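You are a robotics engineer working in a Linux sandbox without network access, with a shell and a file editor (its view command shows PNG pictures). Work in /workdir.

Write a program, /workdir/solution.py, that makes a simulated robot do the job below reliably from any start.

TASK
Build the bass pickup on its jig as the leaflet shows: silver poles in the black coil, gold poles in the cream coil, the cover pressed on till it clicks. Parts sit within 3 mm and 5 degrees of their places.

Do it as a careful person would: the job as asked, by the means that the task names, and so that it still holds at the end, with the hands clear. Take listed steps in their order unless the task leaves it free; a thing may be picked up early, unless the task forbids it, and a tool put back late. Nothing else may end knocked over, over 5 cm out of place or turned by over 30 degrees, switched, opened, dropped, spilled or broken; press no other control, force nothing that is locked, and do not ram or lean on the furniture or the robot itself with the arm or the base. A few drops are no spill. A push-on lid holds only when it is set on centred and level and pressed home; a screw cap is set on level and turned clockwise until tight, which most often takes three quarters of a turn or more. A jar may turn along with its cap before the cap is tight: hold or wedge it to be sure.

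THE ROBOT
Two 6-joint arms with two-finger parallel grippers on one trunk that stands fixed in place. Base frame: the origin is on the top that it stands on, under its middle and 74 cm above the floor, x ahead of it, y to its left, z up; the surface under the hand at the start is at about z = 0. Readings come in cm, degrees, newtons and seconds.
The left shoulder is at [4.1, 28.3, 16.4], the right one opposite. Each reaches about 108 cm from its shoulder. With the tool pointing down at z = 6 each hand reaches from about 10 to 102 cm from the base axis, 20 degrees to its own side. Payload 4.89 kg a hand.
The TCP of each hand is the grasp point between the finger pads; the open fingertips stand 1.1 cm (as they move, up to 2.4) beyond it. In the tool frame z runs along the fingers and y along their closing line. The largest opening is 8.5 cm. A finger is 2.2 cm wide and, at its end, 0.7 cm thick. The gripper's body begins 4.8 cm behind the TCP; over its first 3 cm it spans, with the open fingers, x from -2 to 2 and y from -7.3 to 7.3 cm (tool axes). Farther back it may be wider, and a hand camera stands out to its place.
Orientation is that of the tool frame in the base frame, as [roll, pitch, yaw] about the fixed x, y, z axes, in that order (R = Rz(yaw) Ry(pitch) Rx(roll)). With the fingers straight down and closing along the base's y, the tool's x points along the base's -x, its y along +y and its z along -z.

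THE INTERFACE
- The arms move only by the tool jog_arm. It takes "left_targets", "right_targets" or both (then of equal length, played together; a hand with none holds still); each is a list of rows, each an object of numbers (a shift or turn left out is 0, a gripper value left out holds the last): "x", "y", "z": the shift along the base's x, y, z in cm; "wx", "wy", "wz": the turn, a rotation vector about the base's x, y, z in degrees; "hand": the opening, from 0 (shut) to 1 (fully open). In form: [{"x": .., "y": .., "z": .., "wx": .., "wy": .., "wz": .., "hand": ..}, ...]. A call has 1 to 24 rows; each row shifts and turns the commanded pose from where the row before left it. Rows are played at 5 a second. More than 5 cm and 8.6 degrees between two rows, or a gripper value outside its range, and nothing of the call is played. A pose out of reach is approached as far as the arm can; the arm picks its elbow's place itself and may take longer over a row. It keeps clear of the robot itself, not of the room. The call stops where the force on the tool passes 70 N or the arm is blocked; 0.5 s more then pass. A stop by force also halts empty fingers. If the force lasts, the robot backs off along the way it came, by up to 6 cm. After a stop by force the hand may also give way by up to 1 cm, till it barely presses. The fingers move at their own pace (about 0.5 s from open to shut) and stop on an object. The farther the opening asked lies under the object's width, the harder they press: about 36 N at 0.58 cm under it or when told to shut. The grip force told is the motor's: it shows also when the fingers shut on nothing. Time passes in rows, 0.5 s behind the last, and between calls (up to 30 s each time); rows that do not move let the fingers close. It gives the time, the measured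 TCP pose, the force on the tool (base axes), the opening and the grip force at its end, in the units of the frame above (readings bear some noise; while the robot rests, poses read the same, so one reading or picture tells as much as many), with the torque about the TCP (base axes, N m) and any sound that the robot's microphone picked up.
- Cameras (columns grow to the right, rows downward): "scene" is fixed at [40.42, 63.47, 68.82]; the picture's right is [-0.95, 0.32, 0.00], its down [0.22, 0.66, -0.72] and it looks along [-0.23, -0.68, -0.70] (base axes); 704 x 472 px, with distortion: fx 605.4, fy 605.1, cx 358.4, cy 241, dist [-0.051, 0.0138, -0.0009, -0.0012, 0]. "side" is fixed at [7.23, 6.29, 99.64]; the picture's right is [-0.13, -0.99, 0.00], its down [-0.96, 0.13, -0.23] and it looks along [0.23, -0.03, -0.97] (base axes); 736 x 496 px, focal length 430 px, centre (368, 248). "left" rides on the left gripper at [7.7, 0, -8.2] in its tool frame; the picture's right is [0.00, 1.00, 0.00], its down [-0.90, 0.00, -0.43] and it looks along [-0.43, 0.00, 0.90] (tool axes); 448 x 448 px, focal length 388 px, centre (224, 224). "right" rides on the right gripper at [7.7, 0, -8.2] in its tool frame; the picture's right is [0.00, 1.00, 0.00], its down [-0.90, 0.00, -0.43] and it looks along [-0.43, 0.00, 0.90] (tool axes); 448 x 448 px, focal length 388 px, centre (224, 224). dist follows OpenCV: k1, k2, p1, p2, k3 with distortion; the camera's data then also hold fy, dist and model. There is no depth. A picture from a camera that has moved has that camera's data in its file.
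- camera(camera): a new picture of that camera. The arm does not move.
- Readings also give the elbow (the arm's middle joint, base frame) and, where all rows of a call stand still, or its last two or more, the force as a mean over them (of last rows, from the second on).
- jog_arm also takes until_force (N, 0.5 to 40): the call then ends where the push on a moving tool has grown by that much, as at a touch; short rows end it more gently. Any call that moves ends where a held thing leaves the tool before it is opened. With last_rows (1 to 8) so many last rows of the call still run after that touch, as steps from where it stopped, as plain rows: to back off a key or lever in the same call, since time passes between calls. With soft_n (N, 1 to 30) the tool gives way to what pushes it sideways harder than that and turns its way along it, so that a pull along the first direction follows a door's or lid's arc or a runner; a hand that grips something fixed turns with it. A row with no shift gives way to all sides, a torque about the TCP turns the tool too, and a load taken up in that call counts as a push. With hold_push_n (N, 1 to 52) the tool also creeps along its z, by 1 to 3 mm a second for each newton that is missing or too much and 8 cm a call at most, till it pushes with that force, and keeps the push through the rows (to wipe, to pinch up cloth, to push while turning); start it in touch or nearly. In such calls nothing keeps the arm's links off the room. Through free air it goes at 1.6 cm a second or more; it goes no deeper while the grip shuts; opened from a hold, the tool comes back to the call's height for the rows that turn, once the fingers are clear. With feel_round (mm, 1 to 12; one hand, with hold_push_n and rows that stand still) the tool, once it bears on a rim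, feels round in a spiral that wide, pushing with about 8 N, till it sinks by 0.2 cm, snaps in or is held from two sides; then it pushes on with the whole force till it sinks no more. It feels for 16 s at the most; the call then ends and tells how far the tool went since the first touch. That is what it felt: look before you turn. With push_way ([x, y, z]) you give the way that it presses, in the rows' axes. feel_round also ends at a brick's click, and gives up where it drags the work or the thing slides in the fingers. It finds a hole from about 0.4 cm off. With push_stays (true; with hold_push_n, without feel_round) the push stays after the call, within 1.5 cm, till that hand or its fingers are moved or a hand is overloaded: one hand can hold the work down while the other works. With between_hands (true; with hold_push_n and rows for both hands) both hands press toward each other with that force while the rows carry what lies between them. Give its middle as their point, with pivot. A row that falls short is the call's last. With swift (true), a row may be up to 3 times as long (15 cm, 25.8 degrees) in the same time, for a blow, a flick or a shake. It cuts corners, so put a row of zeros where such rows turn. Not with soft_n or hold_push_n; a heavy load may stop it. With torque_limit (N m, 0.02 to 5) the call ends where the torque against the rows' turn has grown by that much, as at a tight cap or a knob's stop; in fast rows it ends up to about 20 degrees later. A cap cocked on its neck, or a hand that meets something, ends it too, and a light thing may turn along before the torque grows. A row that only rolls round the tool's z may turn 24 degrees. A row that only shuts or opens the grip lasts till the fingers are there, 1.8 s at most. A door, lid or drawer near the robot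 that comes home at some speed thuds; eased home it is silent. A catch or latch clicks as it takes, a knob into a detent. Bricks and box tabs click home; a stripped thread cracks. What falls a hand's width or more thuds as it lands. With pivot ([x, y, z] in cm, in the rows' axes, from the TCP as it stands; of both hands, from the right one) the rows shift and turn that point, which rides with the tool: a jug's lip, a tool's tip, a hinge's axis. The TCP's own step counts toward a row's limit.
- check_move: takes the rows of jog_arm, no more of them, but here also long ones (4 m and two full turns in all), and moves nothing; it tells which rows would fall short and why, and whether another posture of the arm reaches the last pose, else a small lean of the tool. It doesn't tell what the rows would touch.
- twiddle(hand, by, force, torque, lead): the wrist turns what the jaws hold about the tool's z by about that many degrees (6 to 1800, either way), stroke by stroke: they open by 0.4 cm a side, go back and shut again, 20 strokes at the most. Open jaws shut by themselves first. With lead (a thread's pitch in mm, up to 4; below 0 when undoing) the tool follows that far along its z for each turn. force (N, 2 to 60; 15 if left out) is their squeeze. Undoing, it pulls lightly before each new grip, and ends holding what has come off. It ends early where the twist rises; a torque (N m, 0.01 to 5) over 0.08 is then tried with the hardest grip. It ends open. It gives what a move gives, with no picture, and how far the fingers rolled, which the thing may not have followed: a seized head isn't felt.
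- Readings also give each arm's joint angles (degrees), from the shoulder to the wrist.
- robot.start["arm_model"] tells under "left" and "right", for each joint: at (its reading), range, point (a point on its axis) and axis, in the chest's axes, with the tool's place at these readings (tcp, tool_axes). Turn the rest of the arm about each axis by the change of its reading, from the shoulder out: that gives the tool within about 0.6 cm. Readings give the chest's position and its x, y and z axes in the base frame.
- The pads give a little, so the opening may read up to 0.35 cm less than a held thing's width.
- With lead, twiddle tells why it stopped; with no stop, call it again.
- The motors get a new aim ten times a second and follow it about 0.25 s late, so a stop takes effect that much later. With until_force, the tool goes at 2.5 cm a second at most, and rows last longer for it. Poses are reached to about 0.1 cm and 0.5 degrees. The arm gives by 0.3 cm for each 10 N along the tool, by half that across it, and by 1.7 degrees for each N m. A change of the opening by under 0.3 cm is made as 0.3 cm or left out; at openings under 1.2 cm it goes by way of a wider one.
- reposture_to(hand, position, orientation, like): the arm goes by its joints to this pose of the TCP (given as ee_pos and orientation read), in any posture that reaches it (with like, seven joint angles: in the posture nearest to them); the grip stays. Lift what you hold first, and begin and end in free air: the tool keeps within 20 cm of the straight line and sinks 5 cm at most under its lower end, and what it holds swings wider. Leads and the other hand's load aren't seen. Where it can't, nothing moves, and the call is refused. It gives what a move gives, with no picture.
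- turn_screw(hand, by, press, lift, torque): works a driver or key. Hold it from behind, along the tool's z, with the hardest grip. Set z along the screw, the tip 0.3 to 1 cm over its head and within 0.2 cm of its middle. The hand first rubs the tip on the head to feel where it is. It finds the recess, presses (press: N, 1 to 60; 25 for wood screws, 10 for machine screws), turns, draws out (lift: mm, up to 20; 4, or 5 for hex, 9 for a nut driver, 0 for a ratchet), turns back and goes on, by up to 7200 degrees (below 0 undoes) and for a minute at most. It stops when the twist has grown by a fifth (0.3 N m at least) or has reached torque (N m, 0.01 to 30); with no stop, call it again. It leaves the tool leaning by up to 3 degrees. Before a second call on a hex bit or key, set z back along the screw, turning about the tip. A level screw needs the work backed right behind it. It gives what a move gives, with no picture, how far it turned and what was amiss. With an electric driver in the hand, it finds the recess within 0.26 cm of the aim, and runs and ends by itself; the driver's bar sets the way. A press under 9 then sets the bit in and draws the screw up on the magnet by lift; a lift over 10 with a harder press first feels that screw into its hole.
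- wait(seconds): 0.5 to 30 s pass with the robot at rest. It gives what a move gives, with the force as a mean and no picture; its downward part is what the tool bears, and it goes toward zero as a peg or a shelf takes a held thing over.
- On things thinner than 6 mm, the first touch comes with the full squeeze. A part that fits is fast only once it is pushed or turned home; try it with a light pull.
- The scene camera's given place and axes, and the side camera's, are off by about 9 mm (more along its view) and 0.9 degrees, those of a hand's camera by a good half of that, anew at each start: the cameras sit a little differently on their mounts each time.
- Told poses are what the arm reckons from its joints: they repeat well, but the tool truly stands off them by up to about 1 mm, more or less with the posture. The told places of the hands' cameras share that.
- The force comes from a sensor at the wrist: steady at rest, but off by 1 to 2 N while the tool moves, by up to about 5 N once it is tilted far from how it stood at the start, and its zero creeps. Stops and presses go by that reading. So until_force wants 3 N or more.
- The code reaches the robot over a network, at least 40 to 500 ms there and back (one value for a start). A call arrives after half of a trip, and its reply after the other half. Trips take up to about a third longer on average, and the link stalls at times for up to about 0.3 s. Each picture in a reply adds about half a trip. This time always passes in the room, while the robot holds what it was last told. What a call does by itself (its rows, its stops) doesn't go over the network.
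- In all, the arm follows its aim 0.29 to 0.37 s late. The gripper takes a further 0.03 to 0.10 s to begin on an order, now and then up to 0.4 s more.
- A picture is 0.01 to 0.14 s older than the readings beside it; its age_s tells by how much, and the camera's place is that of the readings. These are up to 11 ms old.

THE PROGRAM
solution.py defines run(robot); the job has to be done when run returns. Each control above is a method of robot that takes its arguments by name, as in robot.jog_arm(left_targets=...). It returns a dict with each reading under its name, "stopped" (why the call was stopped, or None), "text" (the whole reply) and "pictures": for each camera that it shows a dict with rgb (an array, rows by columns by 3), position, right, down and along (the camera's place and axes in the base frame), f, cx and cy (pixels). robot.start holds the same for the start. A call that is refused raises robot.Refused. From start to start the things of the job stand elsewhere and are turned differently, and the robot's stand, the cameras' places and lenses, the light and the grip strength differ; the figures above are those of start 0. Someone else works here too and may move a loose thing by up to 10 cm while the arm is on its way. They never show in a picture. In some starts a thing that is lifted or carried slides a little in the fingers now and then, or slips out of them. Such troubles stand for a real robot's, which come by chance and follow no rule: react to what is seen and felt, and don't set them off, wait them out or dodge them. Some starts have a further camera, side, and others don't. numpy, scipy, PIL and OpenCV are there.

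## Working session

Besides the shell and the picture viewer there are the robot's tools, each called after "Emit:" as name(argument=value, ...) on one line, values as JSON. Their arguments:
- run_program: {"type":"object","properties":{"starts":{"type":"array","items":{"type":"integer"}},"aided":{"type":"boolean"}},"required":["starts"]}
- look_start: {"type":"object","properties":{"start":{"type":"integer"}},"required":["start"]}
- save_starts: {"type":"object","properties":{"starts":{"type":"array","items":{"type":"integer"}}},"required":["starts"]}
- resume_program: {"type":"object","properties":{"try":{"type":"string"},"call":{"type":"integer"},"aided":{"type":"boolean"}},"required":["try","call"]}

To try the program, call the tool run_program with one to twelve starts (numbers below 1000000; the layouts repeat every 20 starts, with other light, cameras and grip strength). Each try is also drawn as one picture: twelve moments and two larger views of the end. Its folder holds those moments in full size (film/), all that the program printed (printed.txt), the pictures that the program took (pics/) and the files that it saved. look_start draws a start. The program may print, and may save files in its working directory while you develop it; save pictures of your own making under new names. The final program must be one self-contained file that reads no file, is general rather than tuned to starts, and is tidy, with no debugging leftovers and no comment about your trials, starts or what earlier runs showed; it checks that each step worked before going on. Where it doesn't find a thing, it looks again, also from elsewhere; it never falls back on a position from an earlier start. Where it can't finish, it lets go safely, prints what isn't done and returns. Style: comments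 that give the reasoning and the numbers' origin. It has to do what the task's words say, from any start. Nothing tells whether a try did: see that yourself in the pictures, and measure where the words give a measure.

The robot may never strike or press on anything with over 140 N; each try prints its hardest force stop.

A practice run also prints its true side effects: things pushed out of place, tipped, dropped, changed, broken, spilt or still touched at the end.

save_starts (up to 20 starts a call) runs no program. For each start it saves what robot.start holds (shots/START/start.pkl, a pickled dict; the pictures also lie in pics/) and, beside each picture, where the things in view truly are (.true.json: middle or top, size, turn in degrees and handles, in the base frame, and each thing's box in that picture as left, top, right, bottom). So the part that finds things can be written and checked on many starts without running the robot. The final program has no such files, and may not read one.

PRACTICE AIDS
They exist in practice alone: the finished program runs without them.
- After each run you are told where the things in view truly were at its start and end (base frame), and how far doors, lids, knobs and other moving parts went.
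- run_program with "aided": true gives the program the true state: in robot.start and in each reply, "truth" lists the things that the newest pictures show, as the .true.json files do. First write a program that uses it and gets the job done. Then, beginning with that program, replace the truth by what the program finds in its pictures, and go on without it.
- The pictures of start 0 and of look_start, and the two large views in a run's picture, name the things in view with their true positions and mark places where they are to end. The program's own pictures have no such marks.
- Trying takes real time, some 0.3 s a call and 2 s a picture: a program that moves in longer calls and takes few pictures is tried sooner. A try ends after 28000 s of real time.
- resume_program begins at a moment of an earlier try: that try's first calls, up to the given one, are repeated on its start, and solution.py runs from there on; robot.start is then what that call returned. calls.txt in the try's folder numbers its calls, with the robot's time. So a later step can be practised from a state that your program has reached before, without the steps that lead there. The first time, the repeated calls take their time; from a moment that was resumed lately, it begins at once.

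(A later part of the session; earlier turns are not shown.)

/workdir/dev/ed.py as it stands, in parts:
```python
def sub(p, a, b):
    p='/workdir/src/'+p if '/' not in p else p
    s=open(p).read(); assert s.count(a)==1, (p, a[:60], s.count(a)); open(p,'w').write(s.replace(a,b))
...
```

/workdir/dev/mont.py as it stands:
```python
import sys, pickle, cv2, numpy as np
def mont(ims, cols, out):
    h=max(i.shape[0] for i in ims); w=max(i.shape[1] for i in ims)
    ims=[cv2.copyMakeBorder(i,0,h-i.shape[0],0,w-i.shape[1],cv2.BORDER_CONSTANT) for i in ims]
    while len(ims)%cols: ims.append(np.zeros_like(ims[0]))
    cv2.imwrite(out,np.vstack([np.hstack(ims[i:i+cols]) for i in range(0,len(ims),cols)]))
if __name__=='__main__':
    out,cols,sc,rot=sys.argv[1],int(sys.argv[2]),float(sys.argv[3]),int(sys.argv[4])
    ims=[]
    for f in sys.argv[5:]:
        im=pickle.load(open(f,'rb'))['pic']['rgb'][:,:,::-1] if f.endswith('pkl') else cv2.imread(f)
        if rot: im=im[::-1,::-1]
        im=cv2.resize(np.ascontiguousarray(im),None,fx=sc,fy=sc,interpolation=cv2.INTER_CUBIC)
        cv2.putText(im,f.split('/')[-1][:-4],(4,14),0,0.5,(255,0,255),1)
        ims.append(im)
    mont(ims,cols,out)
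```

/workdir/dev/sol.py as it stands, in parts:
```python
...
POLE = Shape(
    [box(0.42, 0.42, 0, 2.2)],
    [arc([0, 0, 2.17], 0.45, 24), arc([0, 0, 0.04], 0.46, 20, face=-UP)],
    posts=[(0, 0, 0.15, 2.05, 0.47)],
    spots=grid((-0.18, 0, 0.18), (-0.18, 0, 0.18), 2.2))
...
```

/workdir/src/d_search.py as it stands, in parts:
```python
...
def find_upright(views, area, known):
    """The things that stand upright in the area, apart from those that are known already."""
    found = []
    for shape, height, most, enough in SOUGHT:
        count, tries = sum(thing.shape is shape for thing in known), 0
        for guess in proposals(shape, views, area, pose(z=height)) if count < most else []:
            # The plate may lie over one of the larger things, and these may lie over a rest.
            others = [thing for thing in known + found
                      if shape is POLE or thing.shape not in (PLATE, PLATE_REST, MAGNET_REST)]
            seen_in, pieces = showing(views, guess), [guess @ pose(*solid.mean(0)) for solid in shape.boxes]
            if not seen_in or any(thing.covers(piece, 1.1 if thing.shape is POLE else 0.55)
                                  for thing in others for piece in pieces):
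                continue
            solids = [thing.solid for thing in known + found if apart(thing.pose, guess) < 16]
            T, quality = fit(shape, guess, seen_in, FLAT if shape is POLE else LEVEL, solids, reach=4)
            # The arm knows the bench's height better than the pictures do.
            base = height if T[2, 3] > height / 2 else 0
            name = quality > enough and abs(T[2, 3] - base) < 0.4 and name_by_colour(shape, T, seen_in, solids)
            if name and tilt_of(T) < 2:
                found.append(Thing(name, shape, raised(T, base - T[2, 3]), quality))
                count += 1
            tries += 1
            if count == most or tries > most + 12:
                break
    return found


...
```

```bash
cd /workdir; for s in 16 7 15; do echo "--- $s"; grep -v -E " (jig|base|error|held|set|stock) " runs/027_start$s/notes.txt | cut -c1-130 | sed -n 12,400p | grep -B4 -A2 -E "SETBACK|no plan|put down" | grep -v "^--" | head -70; done
```

```text
--- 16
#25 close cover cover 0.81 [0.04 0.01 0.00 | 0.0 -0.0 0.4] [1.61 0.69 0.79]
#26 close cover cover 0.67 [-0.07 0.03 0.00 | 0.0 -0.0 0.0] [1.64 0.66 0.77]
#26 gap 5.37 5.38
#26 put down cover 68 2.0 135 [16.2 23.3  7.9]
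#26 FLIPPED cover
#29 askew plate 0.99 [19.8 14.6  1.8] 179
#29 ===== plate
#29 plan left plate [19.8 14.6  1.8] tilt 179 cost -0.67 lean 45 1.2 bench 5.5
#30 close plate plate 0.99 [-0.02 -0.01 0.07 | -0.8 0.3 0.1] [1.58 1.34 0.56]
#30 gap 5.48 5.5
#30 put down plate 68 1.0 135 [40.1 11.6  9.1]
#33 askew plate 0.99 [40.6 10.5  0. ] 1
#33 plan left plate [40.6 10.5  0. ] tilt 1 cost -0.64 lean 1 1.2 seat 4.5
#42 close magnet magnet 0.97 [0.01 -0.00 -0.00 | 0.0 0.0 0.0] [0.54 0.55 0.65]
#43 close magnet magnet 0.93 [-0.01 -0.04 0.00 | 0.0 -0.0 -0.3] [0.31 0.31 0.36]
#43 gap 1.19 1.2
#43 DROP magnet [29.9  8.9  9.5]
#43 SETBACK the magnet was dropped on purpose
#45 seated? magnet False 0.26 [0.27 0.02 0.43] [-0.01 -0.23 -0.30 | -2.8 1.7 -0.7]
#48 askew magnet 0.92 [29.9 10.   2.9] 6
#49 close magnet magnet 0.99 [0.00 -0.00 -0.02 | -1.5 1.7 0.2] [0.48 0.48 0.55]
#50 close magnet magnet 0.97 [-0.01 -0.00 -0.02 | -1.5 0.5 0.2] [0.28 0.28 0.32]
#50 gap 1.19 1.2
#50 DROP magnet [29.8  8.5  8.6]
#50 SETBACK the magnet was dropped on purpose
#52 seated? magnet magnet 0.96 [0.05 0.02 0.04] [0.02 -0.03 -0.01 | -2.6 0.0 -0.3]
#52 ===== black coil
#90 seated? gold pole gold pole 1.0 [0.01 0.   0.01] [0.00 0.01 0.01 | -0.0 0.0 -0.0]
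#90 ===== gold pole
#90 plan left silver pole [33.2 31.1  0. ] tilt 0 cost -0.66 lean 0 1.2 seat 0.95
#91 close silver pole silver pole 0.0 [0.00 0.00 0.00 | 0.0 -0.0 -0.0] [0.25 0.4  0.29]
#91 SETBACK the silver pole isn't where it was
#104 plan left gold pole [14.4 12.5  0.5] tilt 90 cost -0.65 lean 0 1.2 other hand 0.95
#105 close gold pole gold pole 1 [0.00 -0.00 -0.00 | -0.0 -0.0 -0.0] [0.65 0.37 0.07]
#105 gap 0.93 0.95
#105 taken 0.93 [-2.5  1.7  0.7] [0.03 0.09 -0.03 | -0.1 -0.2 -0.0]
#105 put down gold pole 0 2.0 1 [36.1 -4.2  4. ]
#108 plan left silver pole [32.2 10.3  5.1] tilt 90 cost -0.25 lean 0 1.2 other hand 0.95
#109 close silver pole silver pole 1 [1.72 0.00 0.61 | 0.0 -12.0 -0.0] [1.49 1.44 1.35]
#111 plan right silver pole [30.7  3.   5.1] tilt 90 cost -0.13 lean 0 1.2 other hand 0.95
#112 close silver pole silver pole 1 [-1.19 0.00 -0.19 | -0.0 -18.0 -0.0] [1.52 1.51 1.47]
#112 plan left silver pole [17.3 21.5  0. ] tilt 0 cost -0.58 lean 12 1.2 seat 0.95
#113 close silver pole gold pole 0.48 [0.00 -0.13 0.00 | 0.0 0.0 0.0] [0.24 0.02 0.01]
#113 SETBACK the silver pole isn't where it was
#116 plan left silver pole [ -2.3 -25.5   0.5] tilt 90 cost -0.40 lean 0 1.2 other hand 0.95
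#117 close silver pole silver pole 0 [0.00 0.00 0.00 | 0.0 0.0 -0.0] [1.26 1.13 0.92]
#117 SETBACK the silver pole isn't where it was
#120 no plan silver pole [32.1  9.1  1.6] [0, 0]
#120 plan left silver pole [29.9 12.8  5.1] tilt 90 cost -0.18 lean 0 1.2 other hand 0.95
#121 close silver pole silver pole 1 [-0.43 0.00 1.82 | 0.0 -78.0 0.0] [1.21 1.13 0.99]
#122 plan right silver pole [31.8  3.4  5.1] tilt 90 cost -0.14 lean 0 1.2 other hand 0.95
#123 close silver pole silver pole 1 [1.21 0.00 -0.16 | -0.0 6.0 0.0] [1.79 1.82 1.78]
#123 plan right silver pole [30.6  3.1  5.1] tilt 90 cost -0.14 lean 0 1.2 other hand 0.95
#124 close silver pole silver pole 1 [-1.05 0.00 -0.14 | 0.0 -18.0 -0.0] [1.37 1.36 1.27]
#124 no plan silver pole [32.1  9.1  1.6] [0, 0]
#124 plan left silver pole [30.2 12.6  5.1] tilt 90 cost -0.14 lean 0 1.2 other hand 0.95
#125 close silver pole silver pole 0 [0.00 0.00 0.00 | -0.0 0.0 -0.0] [1.5  1.46 1.37]
#125 SETBACK the silver pole isn't where it was
#128 plan left gold pole [19.5 25.1  0. ] tilt 0 cost -0.60 lean 12 1.2 seat 0.95
#129 close gold pole gold pole 0.48 [0.13 -0.06 -0.00 | 0.0 0.0 -0.0] [0.97 0.05 0.06]
#129 SETBACK the gold pole isn't where it was
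#141 plan right gold pole [35.9 -4.1  0. ] tilt 0 cost -0.62 lean 0 1.2 seat 0.95
#142 close gold pole gold pole 1.0 [0.01 0.05 0.00 | -0.0 0.0 -0.0] [1.04 0.72 0.09]
#165 askew cover 0.95 [14.7 23.6  2.1] 179
#165 plan right cover [14.7 23.6  2.1] tilt 179 cost 1.60 lean 16 1.2 bench 5.38
#166 close cover cover 0.89 [-0.05 -0.05 -0.19 | -0.7 0.5 -0.3] [0.82 0.09 0.07]
#166 gap 5.37 5.38
#166 put down cover 180 2.0 165 [21.  28.5  3.3]
#169 askew cover 0.99 [18.1 29.   2.4] 179
#169 plan left cover [18.1 29.   2.4] tilt 179 cost -0.77 lean 45 1.2 bench 5.38
--- 7
#33 close magnet magnet 1.0 [0.03 0.06 0.00 | -0.0 0.0 0.1] [0.42 0.43 0.47]
#34 close magnet magnet 0.97 [-0.04 -0.03 -0.00 | -0.0 -0.0 0.1] [0.38 0.39 0.43]
#34 gap 1.2 1.2
#34 DROP magnet [22.3 17.8  9.5]
#34 SETBACK the magnet was dropped on purpose
#37 askew magnet 1.0 [ 7.9 17.9  0. ] 1
#37 plan right magnet [ 7.9 17.9  0. ] tilt 1 cost 0.65 lean 1 1.2 bench 1.2
#38 close magnet magnet 1.0 [-0.01 -0.00 0.00 | -0.3 -0.0 0.1] [0.41 0.42 0.47]
#39 close magnet None 0.8 [-0.01 -0.01 0.03 | -0.2 -0.5 -0.2] [0.22 0.21 0.23]
#39 gap 1.2 1.2
#39 put down magnet 0 2.0 0 [30.2 30.   2.5]
#42 plan left magnet [30. 29.  0.] tilt 0 cost -0.72 lean 0 1.2 seat 1.2
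#43 close magnet magnet 1.0 [-0.09 -0.04 -0.00 | -0.0 0.0 -0.1] [0.44 0.44 0.5 ]
#44 close magnet magnet 0.89 [-0.01 -0.02 0.00 | -0.0 -0.0 -0.2] [0.37 0.37 0.42]
#44 gap 1.2 1.2
#44 SETBACK the magnet slipped out
#47 plan left magnet [30.  28.9  0. ] tilt 0 cost -0.72 lean 0 1.2 seat 1.2
#48 close magnet magnet 1.0 [-0.03 -0.03 -0.00 | -0.0 0.0 0.1] [0.46 0.47 0.53]
#49 close magnet magnet 0.9 [0.01 0.00 -0.00 | -0.0 -0.0 0.2] [0.38 0.39 0.44]
#49 gap 1.2 1.2
#49 SETBACK the magnet slipped out
#52 plan left magnet [29.9 28.9  0. ] tilt 0 cost -0.72 lean 0 1.2 seat 1.2
#53 close magnet magnet 1.0 [-0.04 -0.00 -0.00 | -0.0 0.0 0.1] [0.44 0.45 0.51]
#99 seated? gold pole gold pole 1.0 [0.   0.   0.03] [-0.00 0.00 -0.03 | -0.0 -0.0 0.0]
#99 ===== cover
#99 plan right cover [ 32.1 -12.5   2.1] tilt 178 cost -0.61 lean 43 1.2 bench 5.38
#100 close cover None 0.0 [-0.02 0.00 0.06 | -0.3 0.1 0.0] [0.45 0.72 0.54]
#100 SETBACK the cover isn't where it was
#103 askew cover 1.0 [33.9 -3.3  2.2] 179
#103 plan right cover [33.9 -3.3  2.2] tilt 179 cost -0.56 lean 44 1.2 bench 5.38
#104 close cover cover 0.93 [0.07 0.01 0.04 | -0.2 -1.0 0.2] [0.75 0.12 0.13]
#104 gap 5.36 5.38
#104 put down cover 68 2.0 135 [ 31.1 -11.6   8. ]
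#107 plan right cover [ 31.4 -11.9   0. ] tilt 0 cost -0.62 lean 0 1.2 seat 5.38
#108 close cover cover 0.99 [0.02 0.01 0.00 | -0.0 0.0 0.0] [1.22 0.17 0.18]
--- 15
#25 close cover cover 0.98 [-0.03 -0.01 0.00 | -0.0 0.0 0.0] [1.35 0.42 0.46]
#26 close cover cover 0.95 [0.02 -0.01 0.00 | -0.0 0.0 0.0] [1.27 0.41 0.45]
#26 gap 5.37 5.38
#26 put down cover 68 1.0 135 [ 39.  -14.8   7.8]
#26 FLIPPED cover
#29 askew cover 0.75 [ 39.  -16.4   2.7] 169
#29 ===== plate
#29 plan left plate [15.9 21.4  1.6] tilt 178 cost -0.72 lean 45 1.2 bench 5.5
#30 close plate plate 1.0 [-0.01 0.00 0.03 | 0.4 0.3 0.1] [1.64 1.4  0.57]
#30 gap 5.48 5.5
#30 put down plate 68 1.0 135 [16.5 -6.   9.1]
#33 askew plate 0.98 [15.7 -6.3  0. ] 1
#33 plan right plate [15.7 -6.3  0. ] tilt 1 cost -0.64 lean 1 1.2 seat 4.5
#34 close plate plate 0.98 [0.00 0.01 -0.01 | -1.7 -0.3 0.1] [1.41 1.12 0.42]
#35 close plate plate 0.95 [0.01 0.01 0.03 | 0.2 0.2 0.1] [0.94 0.69 0.21]
#35 gap 4.48 4.5
#35 SETBACK the plate slipped out
#38 askew plate 0.91 [21.7 -2.2  1.4] 26
#38 plan right plate [21.7 -2.2  1.4] tilt 26 cost -0.26 lean 26 1.2 seat 4.5
#47 close magnet magnet 0.99 [-0.01 -0.00 -0.00 | -0.0 -0.0 0.1] [0.46 0.48 0.54]
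#48 close magnet magnet 0.93 [0.02 0.02 0.00 | 0.0 0.0 -0.0] [0.33 0.34 0.37]
#48 gap 1.18 1.2
#48 DROP magnet [30.3 10.4  9.5]
#48 SETBACK the magnet was dropped on purpose
#50 seated? magnet False 0.37 [0.08 0.04 0.53] [0.04 -0.04 -0.41 | -9.6 0.2 -0.1]
#53 plan left magnet [30.2 19.   0. ] tilt 0 cost -0.71 lean 0 1.2 seat 1.2
#54 close magnet magnet 1.0 [-0.03 0.02 0.00 | 0.0 0.0 0.4] [0.42 0.43 0.49]
#55 close magnet magnet 0.89 [-0.02 0.01 0.00 | 0.0 0.0 -0.3] [0.32 0.33 0.37]
#55 gap 1.18 1.2
#55 DROP magnet [29.8  8.   8.5]
#55 SETBACK the magnet was dropped on purpose
#57 seated? magnet False 0.27 [0.18 0.27 0.55] [0.25 0.02 -0.47 | -5.9 0.2 1.7]
#60 askew magnet 0.97 [29.2 10.9  3.5] 88
#60 plan left magnet [29.2 10.9  3.5] tilt 88 cost 0.04 lean 5 1.2 bench 0.6
#61 close magnet magnet 0.99 [-0.00 0.00 -0.00 | -0.7 0.1 -0.0] [0.37 0.39 0.44]
#61 gap 0.93 0.6
#61 SETBACK the fingers missed the magnet
#64 askew magnet 0.95 [29.2 11.   3.5] 88
#64 plan left magnet [29.2 11.   3.5] tilt 88 cost 0.11 lean 5 1.2 bench 0.6
#65 close magnet magnet 0.94 [-0.01 -0.01 -0.00 | -0.9 -0.1 -0.1] [0.41 0.43 0.48]
#65 gap 0.93 0.6
#65 SETBACK the fingers missed the magnet
#68 askew magnet 0.95 [29.2 11.   3.5] 89
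#68 plan left magnet [29.2 11.   3.5] tilt 89 cost -0.09 lean 5 1.2 bench 0.6
#69 close magnet magnet 0.89 [0.00 -0.00 -0.00 | -0.7 0.0 -0.1] [0.35 0.36 0.41]
#69 gap 0.59 0.6
#69 put down magnet 45 2.0 90 [19.7 19.4  2.9]
#72 plan left magnet [22.3 20.3  0. ] tilt 0 cost -0.25 lean 0 1.2 seat 1.2
#73 close magnet magnet 1.0 [0.03 -0.00 -0.00 | 0.0 -0.0 0.2] [0.39 0.41 0.46]
#119 bear -0.07 [-0.1 -0.2  7.4]
#119 ===== cover
#119 plan right cover [ 39.  -16.4   2.7] tilt 169 cost -0.68 lean 47 1.2 bench 5.38
#120 close cover cover 0.56 [0.08 -0.36 0.81 | 3.7 -0.1 -0.1] [1.1  0.38 0.41]
#120 SETBACK the cover isn't where it was
#133 askew cover 0.98 [ 39.  -16.4   2.3] 177
#133 plan right cover [ 39.  -16.4   2.3] tilt 177 cost -0.65 lean 45 1.2 bench 5.38
#134 close cover cover 0.93 [-0.02 -0.00 0.10 | 2.2 -0.4 -0.1] [0.78 0.13 0.1 ]
#134 gap 5.37 5.38
#134 put down cover 68 2.0 135 [39. -5.  8.]
#137 plan right cover [39.  -4.4  0. ] tilt 0 cost -0.59 lean 0 1.2 seat 5.38
#138 close cover cover 0.9 [0.02 0.00 0.00 | -0.0 -0.0 -0.1] [1.15 0.41 0.45]
```

```bash
cd /workdir; grep -E "^#(19|24|29|33|41|94|104|108|116|128|131|141) stock" runs/027_start16/notes.txt | sed "s/silver pole/S/g; s/gold pole/G/g; s/[][(),']//g" | cut -c1-600; python3 dev/show.py 027_start16 view/a.png 3 1.0 105n 106n 107n 108 111 112
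```

```text
#19 stock plate 37.1 4.8 1.2 22 0.96 cover 39.7 -17.1 0.0 0 0.97 rack 28.3 -9.5 0.0 0 0.97 cream coil 42.2 -1.8 0.0 0 0.98 black coil 41.5 26.2 0.0 0 0.92 magnet 31.9 29.3 1.0 0 1.0 plate rest 26.8 24.5 0.0 0 1.0 S 36.8 18.6 0.0 0 0.68 S 21.0 -1.0 0.0 0 0.85 G 42.3 -8.7 0.0 0 0.86 G 32.2 20.3 0.0 0 0.85 S 15.7 14.7 0.0 0 0.87 S 20.8 2.9 0.0 0 0.87 S 13.3 1.1 0.0 0 0.9 S 16.3 -10.4 0.0 0 0.87 S 33.2 31.1 0.0 0 0.6
#24 stock plate 19.8 14.6 1.8 179 0.99 G 32.2 20.3 0.0 0 0.89
#29 stock plate 19.8 14.6 1.8 179 0.99 G 15.8 25.0 0.0 0 0.62 cover 14.7 23.5 2.3 178 0.97
#33 stock plate 40.6 10.5 0.0 1 0.99 G 32.2 20.3 0.0 0 0.84 S 36.9 18.5 0.0 0 0.8
#41 stock S 20.7 2.9 0.0 0 0.91
#94 stock 
#104 stock plate rest 26.8 24.5 0.0 0 1.0 S 17.3 21.5 0.0 0 0.67 S 12.4 24.5 0.0 0 0.62 S 15.9 24.0 0.0 0 0.6 G 14.4 12.5 0.5 90 1.0 S -2.3 -25.5 0.5 90 1.0 S 32.2 10.3 5.1 90 1.0
#108 stock S 31.5 3.3 5.1 90 1.0
#116 stock S 32.1 9.1 1.6 90 1.0
#128 stock G 19.5 25.1 0.0 0 0.71
#131 stock 
#141 stock plate rest 26.9 24.5 0.0 0 1.0 G 35.9 -4.1 0.0 0 0.89 S 15.5 21.8 0.0 0 0.63 S 17.6 23.8 0.0 0 0.62 G 32.6 4.8 1.6 90 1.0
```

View /workdir/view/a.png

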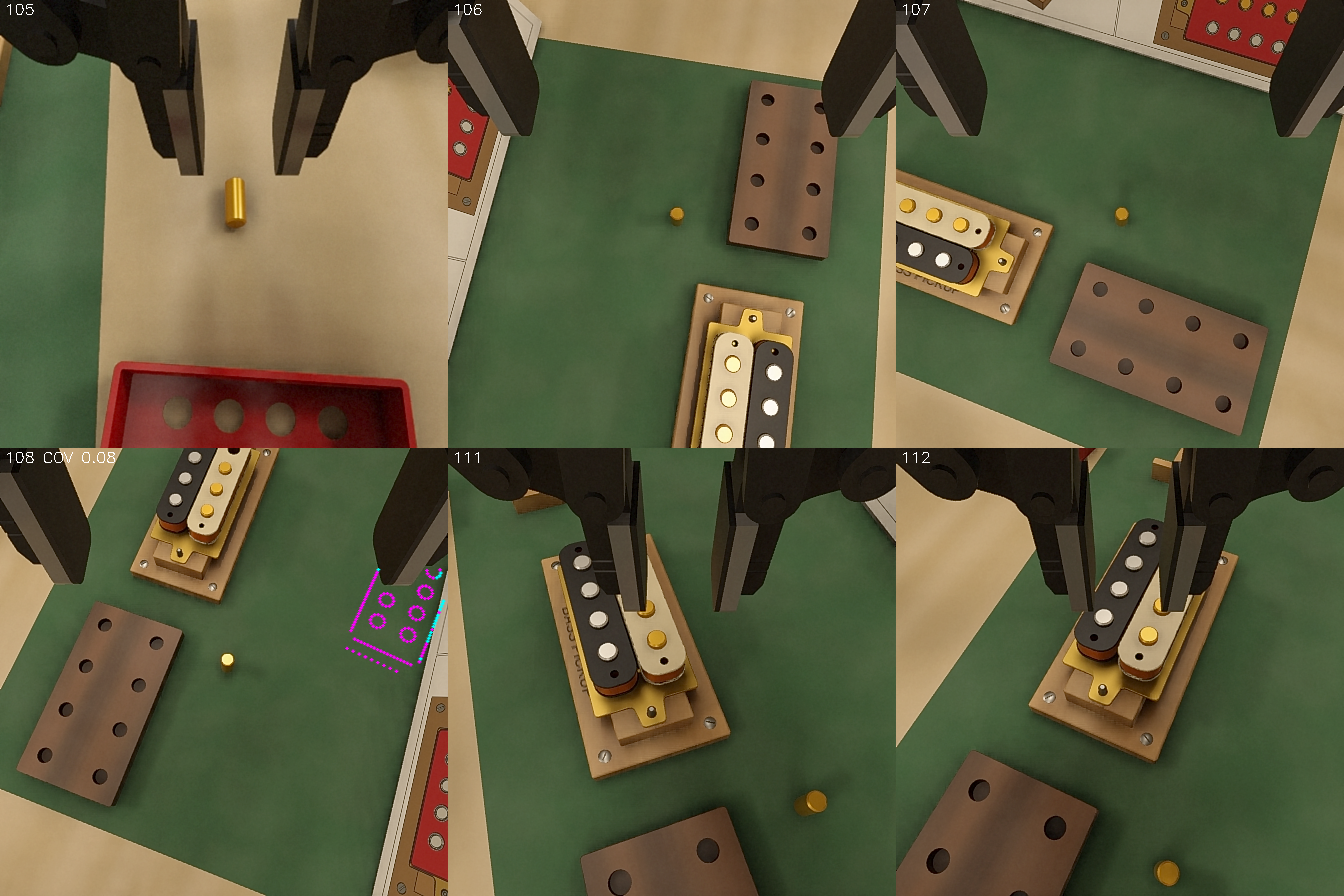

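```bash
cd /workdir; python3 - <<'E'
import sys; sys.path.insert(0,'dev')
from ed import sub
sub('d_search.py','''        count, tries = sum(thing.shape is shape for thing in known), 0
''','''        # Any round spot can pass for a pole from afar, so only those that were seen close count as found.
        count, tries = sum(thing.shape is shape and (thing.seen_close or shape is not POLE) for thing in known), 0
''')
E
grep -n -E "^#(44|49|54|55) " runs/027_start7/moves.txt | cut -c1-200 | head -24; grep -E "^#(54|55|56|57) " runs/027_start7/notes.txt | cut -c1-150; sed -n 1,225p src/e_hand.py
```

```text
95:#44 t383.2 l 1 {} at [30.01 28.85  2.51] yaw 78 tw 78/78 off [-0.02 -0.05 -0.  ] [ 0.2  0.1 -0.1] gap 1.2 F [0.6 0.4 1.1] None []
96:#44 SLIP [30.01 28.87  8.48] 0.0 stopped in row 6 (left hand): the held thing left the tool; the commanded pose is now the measured one None
97:#44 t387.1 l 1 {} at [30.   28.87  8.46] yaw 78 tw 78/78 off [-0.01  0.   -0.02] [-0. -0. -0.] gap 8.52 F [ 0.3  0.  -0.3] None []
98:#44 t389.4 l 5 {} at [29.79 27.78 19.57] yaw 80 tw 70/70 off [-0.02  0.01  0.  ] [ 0.1 -0.1 -0.2] gap 8.52 F [ 0.5  0.8 -1. ] None []
104:#49 t415.9 l 1 {} at [29.95 28.88  2.44] yaw 78 tw 77/77 off [-0.04  0.02 -0.07] [ 0.1 -0.2 -0.2] gap 1.2 F [0.5 0.4 0.6] None []
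105:#49 SLIP [29.96 28.87  8.09] 0.0 stopped in row 5 (left hand): the held thing left the tool; the commanded pose is now the measured one None
106:#49 t419.0 l 1 {} at [30.   28.87  8.1 ] yaw 78 tw 77/77 off [0.04 0.   0.01] [0.  0.1 0. ] gap 0.6 F [ 0.3  0.3 -1. ] None []
107:#49 t421.5 l 6 {} at [29.9  28.84 12.57] yaw 78 tw 77/77 off [-0.04 -0.03 -0.02] [0.  0.1 0. ] gap 0.6 F [ 0.5  0.2 -0.4] None []
108:#49 t423.0 l 1 {} at [29.9  28.84 12.57] yaw 78 tw 77/77 off [-0.04 -0.03 -0.02] [0.  0.1 0. ] gap 8.52 F [ 0.3  0.3 -0.4] None []
109:#49 t424.9 l 3 {} at [29.74 27.7  19.58] yaw 80 tw 70/70 off [-0.03 -0.03  0.01] [-0.  0. -0.] gap 8.52 F [ 0.3  0.7 -0.8] None []
115:#54 t451.4 l 1 {} at [29.93 28.89  2.51] yaw 77 tw 76/76 off [ 0.01  0.03 -0.  ] [ 0.1 -0.1 -0. ] gap 1.2 F [0.6 0.2 0.2] None []
116:#54 t453.5 l 6 {} at [29.91 28.89  8.52] yaw 77 tw 76/76 off [-0.01  0.03  0.01] [-0.1  0.1 -0. ] gap 1.2 F [ 0.7 -0.3 -0.9] None []
117:#54 t459.6 l 24 {} at [19.78  7.84  8.49] yaw -90 tw -43/-44 off [-0.03 -0.06 -0.02] [ 0.1 -0.   0.1] gap 1.2 F [ 0.8  0.1 -0.4] None []
118:#54 t463.4 l 14 {'until_force': 5} at [19.75  7.91  6.07] yaw -90 tw -44/-44 off [-0.06  0.01  0.02] [ 0.1 -0.   0.1] gap 1.2 F [ 0.8 -0.2  0.3] None []
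119:#55 t465.3 l 2 {} at [19.75  7.91  6.06] yaw -91 tw -44/-44 off [-0.03 -0.03  0.01] [ 0.1 -0.1 -0. ] gap 1.2 F [ 0.9 -0.2  0.7] None []
120:#55 t467.6 l 9 {'until_force': 5} at [19.78  7.93  5.1 ] yaw -91 tw -44/-44 off [ 0.   -0.01  0.49] [ 0.1 -0.1 -0. ] gap 1.2 F [1.  0.1 1.1] stopped in row 7 (left hand): the force on the tool cha
121:#55 t469.0 l 2 {} at [19.79  7.91  5.09] yaw -91 tw -44/-44 off [ 0.01 -0.03  0.29] [ 0.  -0.1 -0. ] gap 1.2 F [-0.3  1.3  8.6] None []
122:#55 t470.3 l 2 {} at [19.8  7.9  5.1] yaw -91 tw -44/-44 off [ 0.02 -0.04 -0.04] [ 0.1 -0.1 -0. ] gap 1.2 F [ 0.9 -0.2  0.9] None []
123:#55 t471.6 l 1 {} at [19.8  7.9  5.1] yaw -91 tw -44/-44 off [ 0.02 -0.04 -0.04] [ 0.1 -0.1 -0. ] gap 1.8 F [ 0.8 -0.1  0.5] None []
124:#55 t474.1 l 6 {} at [19.77  7.96  9.68] yaw -91 tw -44/-44 off [-0.01 -0.    0.04] [ 0.1 -0.1 -0. ] gap 1.8 F [ 0.3  0.1 -0.5] None []
125:#55 t475.7 l 1 {} at [19.77  7.96  9.67] yaw -91 tw -44/-44 off [-0.01 -0.    0.03] [ 0.1 -0.1 -0. ] gap 8.52 F [ 0.5  0.1 -0.4] None []
#54 close magnet magnet 0.86 [-0.02 -0.03 -0.00 | -0.0 -0.0 -0.4] [0.34 0.34 0.38]
#54 gap 1.2 1.2
#55 held 0.73 [0.01 -0.02 0.00 | 0.1 0.0 0.3]
#55 jig 0.94 [0.00 0.05 0.00 | -0.0 -0.0 0.1]
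#55 base 0.86 [0.03 0.01 0.00 | 0.0 0.0 -0.1]
#55 error [0.03 -0.03 0.96 | 0.1 0.1 0.5]
#55 set -0.02 let go 0.0 [-0.3  1.3  8.6]
#56 jig 0.96 [-0.01 -0.04 0.01 | -0.0 -0.0 -0.0]
#56 base 0.91 [-0.01 -0.00 -0.00 | -0.0 -0.0 0.2]
#57 seated? magnet magnet 0.97 [0.07 0.09 0.18] [-0.08 -0.04 -0.11 | -4.8 0.3 -0.5]
#57 ===== black coil
#57 plan left black coil [35.7 23.3  0. ] tilt 0 cost -0.68 lean 0 1.2 seat 2.3
# ---------------------------------------------------------------- the arms

class Unfinished(Exception):
    """The job can't go on; the text says why."""


class Setback(Exception):
    """Something went wrong that a fresh look and another try may put right."""


FULL_GAP = 8.5
FINGERS_DOWN = np.diag([-1.0, 1.0, -1.0, 1.0])  # at yaw 0 the camera is on the robot's side
CAMERA_AT, CAMERA_ALONG = np.array([7.7, 0.0, -8.1]), np.array([-0.43, 0.0, 0.90])
# From the arm model: the wrist is this far behind the TCP, and this far inside the arm's plane.
WRIST_BACK, WRIST_ASIDE = 24.2, 13.4
AHEAD, AWAY = 20, 130  # swings for parking: clear of the work, and clear of the bench round the arm's own base
PARKING_HEIGHT = 34    # the fingertips are then 6 cm over the leaflet
BEAR = 0.3             # commanded this far into the work, the hand bears on it with about 8 N


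def tool_pose(position, yaw, lean=0.0):
    """Fingers down; a positive lean swings them away from the camera, which then looks flatter."""
    return pose(*position, yaw, -lean) @ FINGERS_DOWN


def viewpoint(target, distance, yaw, lean):
    """The tool's pose from which the camera looks at the target. A lean of -25 looks straight down."""
    turn = tool_pose([0, 0, 0], yaw, lean)
    return tool_pose(np.asarray(target) - carry(turn, CAMERA_AT + distance * CAMERA_ALONG), yaw, lean)


def backed_off(tool, distance):
    return tool @ pose(z=-distance)


@functools.lru_cache
def hand_skin(gap):
    """The hand's outside in the tool frame: fingers, knuckles, body, camera and the block opposite it."""
    fingers = finger_boxes(gap)
    body = [box(1.2, 6.4 + gap / 9, -8.5, -5.5), box(3.8, 4.0, -22, -7.8),
            box(1.8, 1.5, -11, -7.5, (8.4, 0)), box(1.0, 1.5, -11, -7, (-4.3, 0))]
    return np.vstack([skin(fingers[:4], 0.6), skin(fingers[4:] + body, 2.0)])


class Hand:
    """One arm with its gripper and camera."""

    def __init__(self, robot, side):
        self.robot, self.side = robot, side
        self.outward = 1 if side == "left" else -1
        self.base = np.array(robot.start["arm_model"][side]["point"][0][:2])
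        self.heard = ""
        self.read(robot.start)
        self.lens = Lens(robot.camera(camera=side)["pictures"][side], self.tool)
        self.aim = self.tool                # the commanded pose, which rows start from
        self.thing, self.held = None, None  # what it holds, and that thing's pose in the tool frame

    def read(self, reply):
        self.reply = reply
        roll, pitch, yaw = reply[self.side + "_orientation"]
        self.tool = pose(*reply[self.side + "_ee_pos"], yaw, pitch, roll)
        self.gap = reply[self.side + "_finger_gap"]
        self.force = np.array(reply[self.side + "_force"])
        self.heard += str(reply.get("heard", ""))

    @property
    def outside(self):
        """Points all over the hand and what it holds, in the tool frame."""
        points = hand_skin(round(self.gap, 1))
        return np.vstack([points, carry(self.held, self.thing.shape.skin)]) if self.thing else points

    # ------------------------------------------------------------ the arm's posture

    def heading(self, tool):
        """Where the arm points for this pose of the tool."""
        x, y = backed_off(tool, WRIST_BACK)[:2, 3] - self.base
        return np.degrees(np.arctan2(y, x) + self.outward * np.arcsin(min(WRIST_ASIDE / np.hypot(x, y), 1)))

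    def twist(self, tool):
        """About the last joint's angle for this pose; its range is +-175 degrees."""
        return wrap(yaw_of(tool @ FINGERS_DOWN) - self.heading(tool))

    def wrist(self, tool):
        """The middles of the wrist's three housings, each about 5 cm in radius."""
        across = pose(yaw=self.heading(tool))[:3, 1]
        back = np.cross(across, tool[:3, 2])
        last = backed_off(tool, WRIST_BACK)[:3, 3]
        first = last + 10 * back / np.linalg.norm(back)
        return np.array([last, first, first + self.outward * WRIST_ASIDE * across])

    def suits(self, tool):
        """Whether the last joint has room, and the wrist stays off the arm's upper link and the bench."""
        wrist = self.wrist(tool)
        return abs(self.twist(tool)) < 160 and np.linalg.norm(wrist[0, :2] - self.base) > 24.5 and wrist[:, 2].min() > 12

    def parking(self, swing):
        """High up, with the arm swung this far outward from straight ahead."""
        angle = np.radians(swing) - np.arcsin(WRIST_ASIDE / 42)
        x, y = self.base + 42 * np.array([np.cos(angle), self.outward * np.sin(angle)])
        return tool_pose([x, y, PARKING_HEIGHT], swing * self.outward)

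    @property
    def swing(self):
        """How far out the arm is parked, or None if it isn't."""
        swing = self.outward * self.heading(self.aim)
        parked = swing > AHEAD - 2 and np.linalg.norm((self.parking(swing) - self.aim)[:3, 3]) < 2
        return swing if parked else None

    # ------------------------------------------------------------ moving

    def rows(self, path, step, turn):
        """(row, pose) pairs from the commanded pose along the path; yaw and lean change evenly."""
        rows, last = [], self.aim
        for goal in path:
            start = last
            yaws = np.array([self.heading(T) + self.twist(T) for T in (start, goal)])
            leans = [step_of(pose(yaw=-yaw) @ T @ FINGERS_DOWN)[3:] for T, yaw in zip((start, goal), yaws)]
            angle = abs(yaws[1] - yaws[0]) + np.degrees(np.linalg.norm(leans[1] - leans[0]))
            n = int(np.ceil(max(np.linalg.norm(goal[:3, 3] - start[:3, 3]) / step, angle / turn) - 1e-3))
            for k in range(1, n + 1):
                mix = np.array([1 - k / n, k / n])
                T = pose(*mix @ [start[:3, 3], goal[:3, 3]], mix @ yaws)
                T = T @ nudge(np.r_[0, 0, 0, mix @ leans]) @ FINGERS_DOWN
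                # The robot takes rows to two decimals; following suit keeps the errors from adding up.
                change = np.r_[T[:3, 3] - last[:3, 3], np.degrees(step_of(T @ inv(last))[3:])].round(2)
                T[:3, 3] = last[:3, 3] + change[:3]
                T[:3, :3] = Rotation.from_rotvec(change[3:], degrees=True).as_matrix() @ last[:3, :3]
                rows.append((dict(zip(("x", "y", "z", "wx", "wy", "wz"), change.tolist())), T))
                last = T
        return rows

    def can_follow(self, path):
        rows = [row for row, _ in self.rows(path, 18.0, 45.0)]
        if not 0 < len(rows) <= 24:
            return not rows
        return "every row is in reach" in self.robot.check_move(**{self.side + "_targets": rows})["text"]

    def jog(self, rows, **options):
        """Plays the rows. Returns why the arm stopped early, or None."""
        for first in range(0, len(rows), 24):
            batch = rows[first:first + 24]
            self.read(self.robot.jog_arm(**{self.side + "_targets": [row for row, _ in batch]}, **options))
            self.aim, stopped = batch[-1][1], self.reply["stopped"]
            off = np.linalg.norm((self.aim - self.tool)[:3, 3])
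            # With nothing pushing on it, the tool is within 0.1 cm of where it is commanded to.
            if stopped or "out of reach" in self.reply["text"] or off > 0.2 and np.linalg.norm(self.force) < 3:
                self.aim = self.tool
            if off > 1.5 and "feel_round" not in options:
                stopped = stopped or "it fell short"
            if self.thing and (self.gap < 0.25 or "left the tool" in str(stopped)):
                raise Setback(f"the {self.lose().name} slipped out")
            if stopped:
                return stopped
        return None

    def move(self, *path, step=4.0, gap=None):
        # A still row at the end lets the arm settle: a picture is up to 0.14 s older than its pose.
        rows = self.rows(path, min(step, 2.5) if self.thing else step, 8.0)
        rows.append(({}, rows[-1][1] if rows else self.aim))
        if gap is not None:
            rows[0][0]["hand"] = gap / FULL_GAP
        stopped = self.jog(rows)
        if stopped:
            raise Setback(f"the {self.side} arm stopped: {stopped}")

    def swing_to(self, swing):
        if abs(swing - self.swing) > 2:
            self.move(*map(self.parking, np.linspace(self.swing, swing, 7)))

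    def probe(self, shift, force=5):
        """Creeps along the shift until it touches with this force. Returns whether it did."""
        start = self.aim
        rows = self.rows([shifted(start, shift)], 0.2, 8.0)
        stopped = rows and self.jog(rows + [({}, rows[-1][1])], until_force=force)
        if stopped and "row's line" in stopped:
            self.aim = shifted(start, shift * ((self.tool - start)[:3, 3] @ shift) / (shift @ shift))
        return bool(stopped)

    def lower(self, height):
        """Goes straight down until it bears on something, or the TCP is at this height.

        A touch backs off by a varying amount. So the arm, which gives 0.3 cm for 10 N, is then
        commanded a little further: that reads the true height, and takes a part over a chamfer.
        """
        for _ in range(4):
            if self.aim[2, 3] < height + 0.05 or not self.probe((height - self.aim[2, 3]) * UP):
                break
            self.move(raised(self.aim, -BEAR))
            if self.tool[2, 3] - self.aim[2, 3] > BEAR / 2:
                break

    def ease(self):
        """Takes the push off."""
        self.move(raised(self.aim, self.tool[2, 3] - self.aim[2, 3] + 0.05))

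    def feel(self):
        """Feels 3 mm round for the opening under what the hand holds, and pushes it in."""
        if not self.jog([({}, self.aim)] * 2, hold_push_n=8, feel_round=3, push_way=[0, 0, -1]):
            # The search ran out with its push still on. Off the work, the tool shows where it is commanded to.
            self.aim = self.tool
            self.move(raised(self.aim, 0.5))
            self.aim = self.tool

    # ------------------------------------------------------------ fingers and camera

    def set_gap(self, gap):
        self.jog([({"hand": min(gap / FULL_GAP, 1.0)}, self.aim)])

    def lose(self):
        thing, self.thing = self.thing, None
        thing.pose = self.tool @ self.held
        return thing

    def let_go(self, spare):
        """Opens by so much and draws back along the fingers; where the arm can't, straight up."""
        if self.thing:
            self.lose()
        self.set_gap(self.gap + spare)
        back = [backed_off(self.aim, 1.5), backed_off(self.aim, 4.5)]
        self.move(*back if self.can_follow(back) else [raised(self.aim, 4.5)], step=1.0)

    def look(self):
        return View(self.robot.camera(camera=self.side)["pictures"][self.side], self.lens, self.tool, self.gap)
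```

```bash
cd /workdir; cat runs/0{16,17,18,19,23,24,25,27}_*/notes.txt | grep "seated? magnet" | awk '{print}' | python3 -c "
import sys,re
rows=[]
for l in sys.stdin:
    m=re.match(r'#\d+ seated\? magnet (\S+) (\S+) \[(.*?)\] \[(.*?)\]',l)
    off=[float(x) for x in m[3].split()]; st=[float(x) for x in m[4].replace('|',' ').split()]
    rows.append((off[2],m[1],float(m[2]),off,st))
rows.sort()
print(len(rows)); print([r[0] for r in rows if r[1]=='magnet'])
for r in rows:
    if r[0]>0.15: print(r[1:])
"; cat src/c_vision.py
```

```text
61
[0.04, 0.04, 0.04, 0.04, 0.05, 0.05, 0.05, 0.06, 0.06, 0.06, 0.06, 0.06, 0.07, 0.07, 0.07, 0.07, 0.07, 0.07, 0.08, 0.08, 0.08, 0.08, 0.08, 0.09, 0.09, 0.09, 0.09, 0.09, 0.09, 0.09, 0.09, 0.1, 0.11, 0.11, 0.12, 0.12, 0.12, 0.12, 0.13, 0.13, 0.13, 0.13, 0.14, 0.15, 0.15, 0.15, 0.16, 0.17, 0.18, 0.18]
('magnet', 0.94, [0.07, 0.07, 0.16], [-0.06, -0.02, -0.1, -3.5, 0.5, -0.9])
('magnet', 0.92, [0.07, 0.07, 0.17], [-0.06, -0.05, -0.12, -4.0, 0.0, 0.3])
('magnet', 0.96, [0.04, 0.08, 0.18], [-0.07, -0.01, -0.11, -2.1, 0.7, -0.4])
('magnet', 0.97, [0.07, 0.09, 0.18], [-0.08, -0.04, -0.11, -4.8, 0.3, -0.5])
('False', 0.35, [0.13, 0.21, 0.21], [0.19, 0.03, -0.05, -3.3, -2.2, 1.1])
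('False', 0.97, [0.46, 0.13, 0.29], [-0.06, 0.16, 0.12, 4.3, 2.1, -5.3])
('False', 0.94, [0.05, 0.34, 0.35], [-0.34, -0.03, 0.14, -3.2, 3.2, -0.2])
('False', 0.26, [0.27, 0.02, 0.43], [-0.01, -0.23, -0.3, -2.8, 1.7, -0.7])
('False', 0.28, [0.08, 0.03, 0.45], [0.03, -0.06, -0.29, -7.1, -1.5, 0.2])
('False', 0.26, [0.35, 0.11, 0.49], [-0.08, 0.22, -0.2, 9.2, 3.2, -2.4])
('False', 0.37, [0.17, 0.06, 0.49], [0.04, 0.01, -0.29, -10.0, 1.6, -0.6])
('False', 0.37, [0.08, 0.04, 0.53], [0.04, -0.04, -0.41, -9.6, 0.2, -0.1])
('False', 0.27, [0.18, 0.27, 0.55], [0.25, 0.02, -0.47, -5.9, 0.2, 1.7])
('False', 0.3, [0.08, 0.03, 0.55], [-0.02, -0.03, -0.45, -8.0, 0.2, -0.2])
# ---------------------------------------------------------------- pictures and model fitting

class Lens:
    """One hand camera: its told place on the tool, how far it truly sits off that, and its colour cast."""

    def __init__(self, picture, tool):
        told = np.eye(4)
        told[:3, :3] = Rotation.from_matrix(np.c_[picture["right"], picture["down"], picture["along"]]).as_matrix()
        told[:3, 3] = picture["position"]
        self.told, self.error = inv(tool) @ told, np.eye(4)
        self.balance = np.ones(3)


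class View:
    """One hand camera picture, with the tool's pose and the fingers' opening at that moment."""

    def __init__(self, picture, lens, tool, gap):
        self.lens, self.tool, self.gap = lens, tool, gap
        self.focal = picture["f"]
        self.centre = np.array([picture["cx"], picture["cy"]]) - 0.5  # pixel middles are whole numbers
        self.image = cv2.GaussianBlur(np.asarray(picture["rgb"], np.float32), (0, 0), 0.7)
        self.size = np.array(self.image.shape[1::-1])
        # Most of a picture is plain, so its median step over 1 px is the grain; an edge must top it.
        grain = np.median(np.linalg.norm(np.diff(self.image, axis=1), axis=2))
        self.faint = max(2.5, 2.0 * grain)

    @property
    def camera(self):
        # Reckoned from the tool, so that picture and fingers share the arm's error of about 1 mm.
        return self.tool @ self.lens.told @ self.lens.error

    @property
    def fingers(self):
        return self.tool, finger_boxes(self.gap)

    def project(self, points):
        local = carry(inv(self.camera), points)
        return local[..., :2] / np.maximum(local[..., 2:], 1.0) * self.focal + self.centre

    def inside(self, pixels, margin=3):
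        return ((pixels > margin) & (pixels < self.size - 1 - margin)).all(-1)

    def sample(self, pixels, image=None):
        pixels = pixels.astype(np.float32)
        return cv2.remap(self.image if image is None else image, pixels[..., 0], pixels[..., 1],
                         cv2.INTER_CUBIC, borderMode=cv2.BORDER_REPLICATE)

    def shows(self, points, solids=()):
        return self.inside(self.project(points)) & ~hidden(points, self.camera[:3, 3], [self.fingers, *solids])

    def clear_of_fingers(self):
        mask = np.ones(self.image.shape[:2], np.float32)
        for solid in finger_boxes(self.gap):
            pixels = self.project(carry(self.tool, corners_of(solid)))
            cv2.fillConvexPoly(mask, cv2.convexHull(pixels.round().astype(np.int32)), 0)
        return cv2.erode(mask, np.ones((9, 9)))


def find_edges(view, shape, T, solids, reach):
    """Looks for the picture's edge within `reach` pixels across each visible edge of the model.

    Returns the model points, their normals in the picture, how far off the edge lies along the
    normal, and whether there was one.
    """
    edges = shape.edges_from(carry(inv(T), view.camera[:3, 3]))
    edges = edges[view.shows(carry(T, edges[:, :3]), [(T, shape.boxes), *solids])]
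    if not len(edges):
        return edges[:, :3], np.zeros((0, 2)), np.zeros(0), np.zeros(0, bool)
    pixels = view.project(carry(T, edges[:, :3]))
    along = view.project(carry(T, edges[:, :3] + 0.01 * edges[:, 3:6])) - pixels
    along /= np.linalg.norm(along, axis=1, keepdims=True) + 1e-12
    normal = along[:, ::-1] * [-1, 1]

    offsets = np.arange(-reach - 1, reach + 1.25, 0.5)
    across = pixels[:, None] + offsets[:, None] * normal[:, None]
    profile = sum(view.sample(across + k * along[:, None]) for k in (-1, 0, 1)) / 3
    strength = np.linalg.norm(profile[:, 2:] - profile[:, :-2], axis=2)
    before, middle, after = strength[:, :-2], strength[:, 1:-1], strength[:, 2:]
    offsets = offsets[2:-2]
    # An edge stands out from the slope of mere shading. Its worth is capped, so that a strong
    # foreign edge doesn't outvote a clear one in the right place.
    peak = (middle >= before) & (middle > after) & (middle > strength.min(1, keepdims=True) + view.faint)
    worth = peak * np.minimum(middle / (4 * view.faint), 1)
    rows = np.arange(len(edges))

    expected, spread = np.zeros(len(edges)), 0.6 * reach
    if reach > 3:
        # Far from home, all points first vote for one common shift in the picture.
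        votes = ndimage.gaussian_filter1d(worth, 1.5 + reach / 8, axis=1)
        steps = np.arange(-reach, reach + 0.5, 1.0)
        shifts = grid(steps, steps, 0)[:, :2]
        shifts = shifts[np.linalg.norm(shifts, axis=1) <= reach]
        columns = np.round((shifts @ normal.T + reach) * 2).astype(int)
        expected, spread = normal @ shifts[votes[rows, columns].sum(1).argmax()], 1.5 + reach / 4
    worth = worth * np.exp(-0.5 * ((offsets - expected[:, None]) / spread) ** 2)
    best = worth.argmax(1)
    a, b, c = before[rows, best], middle[rows, best], after[rows, best]
    off = offsets[best] + 0.25 * (a - c) / np.minimum(a - 2 * b + c, -1e-6)
    return edges[:, :3], normal, off, worth[rows, best] > 0.02


# Leeway of a fit about its first guess (cm along, then radians about the thing's x, y, z).
FLAT = np.array([2.0, 2.0, 0.002, 1e-4, 1e-4, 0.2])    # lying flat at a known height
LEVEL = np.array([2.0, 2.0, 1.0, 1e-4, 1e-4, 0.2])     # level, at any height
FREE = np.array([2.0, 2.0, 2.0, 0.5, 0.5, 0.3])
JIG_LEEWAY = np.array([2.0, 2.0, 0.05, 0.003, 0.003, 0.2])  # on the bench, as well as the arm knows that
MOUNT_LEEWAY = np.array([1.0, 1.0, 1.0, 0.02, 0.02, 0.02])  # twice the stated 5 mm and 0.5 degrees


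def fit(shape, guess, views, leeway, solids=(), reach=10, lens=None):
    """Moves the model until its edges lie on the pictures'; with `lens`, finds its mount as well.

    Returns the pose and the share of the visible edges that are then found within a pixel.
    """
    T = guess
    stiffness = 1 / np.r_[leeway, MOUNT_LEEWAY if lens else []] ** 2
    for span in [r for r in (24, 16, 10, 6, 4) if r <= reach] + [3, 2, 2]:
        slopes, misses = [], []
        for view in views:
            points, normal, off, found = find_edges(view, shape, T, solids, span)
            points, normal = points[found], normal[found]
            relative = inv(view.camera) @ T
            local = carry(relative, points)
            # How far the edge moves along its normal (px) for each cm that the point moves.
            slope = np.c_[normal, -(normal * local[:, :2]).sum(1) / local[:, 2]] * view.focal / local[:, 2:]
            own = slope @ relative[:3, :3]
            slopes.append(np.c_[own, np.cross(points, own), -slope, -np.cross(local, slope)])
            misses.append(off[found])
        slopes, misses = np.vstack(slopes)[:, :len(stiffness)], np.concatenate(misses)
        if len(misses) < 8:
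            return guess, 0.0
        strayed = np.r_[step_of(inv(guess) @ T), step_of(lens.error) if lens else []]
        step = np.zeros(len(stiffness))
        for scale in (2 * span, span, span / 2, span / 4, span / 4, span / 4):
            # Cauchy weights shed wrong edges. Neighbours share their error, hence the low 0.3.
            weight = 0.3 / (1 + ((misses - slopes @ step) / scale) ** 2)
            step = np.linalg.solve(slopes.T @ (slopes * weight[:, None]) + np.diag(stiffness),
                                   slopes.T @ (weight * misses) - stiffness * strayed)
        T = T @ nudge(step[:6])
        if lens:
            lens.error = lens.error @ nudge(step[6:])
    return T, agreement(shape, T, views, solids)


def fit_close(shape, guess, views, leeway, solids=(), reach=10):
    """Like fit, for pictures from close by, where the light decides which of a pole's edges show."""
    models = (POLE_FACE, POLE_OUTLINE) if shape is POLE else (shape,)
    return max((fit(model, guess, views, leeway, solids, reach) for model in models), key=lambda result: result[1])


def agreement(shape, T, views, solids=()):
    """The share of the visible edges that are found within a pixel.

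    The tool's told pose errs with the arm's posture, so pictures taken from different places
    differ by up to 3 pixels: among several, each may be shifted as a whole.
    """
    hits = []
    for view in views:
        _, normal, off, found = find_edges(view, shape, T, solids, 2 if len(views) == 1 else 4)
        shift = np.zeros(2)
        for scale in (4, 1, 0.5) if len(views) > 1 else ():
            weighted = normal.T * found / (1 + ((off - normal @ shift) / scale) ** 2)
            shift = np.linalg.solve(weighted @ normal + 0.5 * np.eye(2), weighted @ off)
        hits.append(found & (abs(off - normal @ shift) < 1.0))
    hits = np.concatenate(hits)
    # A few stray points at a picture's border prove nothing.
    return hits.sum() / max(len(hits), 0.3 * len(shape.edges))


def colour_at(points, views, solids=()):
    """The median colour of those of the points that the views show, with the cast taken out."""
    colours = [view.sample(view.project(points)[None])[0][view.shows(points, solids)] * view.lens.balance
               for view in views]
    colours = np.vstack(colours)
    return np.median(colours, axis=0) if len(colours) else np.full(3, np.nan)
```

```bash
cd /workdir; cat runs/0{16,17,18,19,23,24,25,27}_*/notes.txt | grep "seated? " | python3 -c "
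import sys,re,numpy as np,collections
H={'magnet':(3.2,.6),'plate':(5.05,2.75),'black coil':(3.9,1.13),'cream coil':(3.9,1.13),'cover':(4.92,2.69)}
R=collections.defaultdict(list)
for l in sys.stdin:
    m=re.match(r'#\d+ seated\? (magnet|plate|black coil|cream coil|cover) (.*?) (\d\.\d+) \[(.*?)\] \[(.*?)\]',l)
    if not m: continue
    off=[float(x) for x in m[4].split()]; st=[float(x) for x in m[5].replace('|',' ').split()]
    a,b=H[m[1]]; up=st[2]+abs(np.radians(st[3]))*b+abs(np.radians(st[4]))*a
    R[m[1]].append((round(float(up),2),off[2],max(off[:2]),m[2],float(m[3])))
for k,v in R.items():
    ok=[r for r in v if r[3]!='False']
    print(k,len(ok),'up',sorted(r[0] for r in ok)[-6:],'abs',sorted(r[1] for r in ok)[-6:],'lat',sorted(r[2] for r in ok)[-4:],'q',sorted(r[4] for r in ok)[:4]); print('   bad',[r for r in v if r[3]=='False' and r[4]>.5])
"
```

```text
plate 56 up [0.04, 0.05, 0.06, 0.08, 0.08, 0.1] abs [0.12, 0.13, 0.13, 0.13, 0.14, 0.14] lat [0.08, 0.08, 0.09, 0.1] q [0.84, 0.85, 0.85, 0.86]
   bad [(0.92, 0.92, 0.36, 'False', 0.57)]
magnet 50 up [0.07, 0.07, 0.08, 0.08, 0.09, 0.1] abs [0.15, 0.15, 0.16, 0.17, 0.18, 0.18] lat [0.09, 0.1, 0.1, 0.1] q [0.89, 0.91, 0.91, 0.92]
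   bad [(0.35, 0.35, 0.34, 'False', 0.94), (-0.0, 0.12, 0.1, 'False', 0.51), (0.28, 0.29, 0.46, 'False', 0.97)]
black coil 51 up [0.03, 0.03, 0.03, 0.03, 0.04, 0.06] abs [0.13, 0.14, 0.15, 0.17, 0.17, 0.24] lat [0.08, 0.09, 0.09, 0.09] q [0.85, 0.87, 0.89, 0.9]
   bad []
cream coil 50 up [0.04, 0.04, 0.04, 0.05, 0.05, 0.09] abs [0.11, 0.12, 0.12, 0.13, 0.13, 0.18] lat [0.1, 0.11, 0.12, 0.14] q [0.81, 0.82, 0.83, 0.92]
   bad []
cover 48 up [0.17, 0.17, 0.18, 0.18, 0.23, 0.25] abs [0.17, 0.17, 0.18, 0.19, 0.23, 0.25] lat [0.1, 0.11, 0.11, 0.11] q [0.74, 0.77, 0.78, 0.78]
   bad []
```

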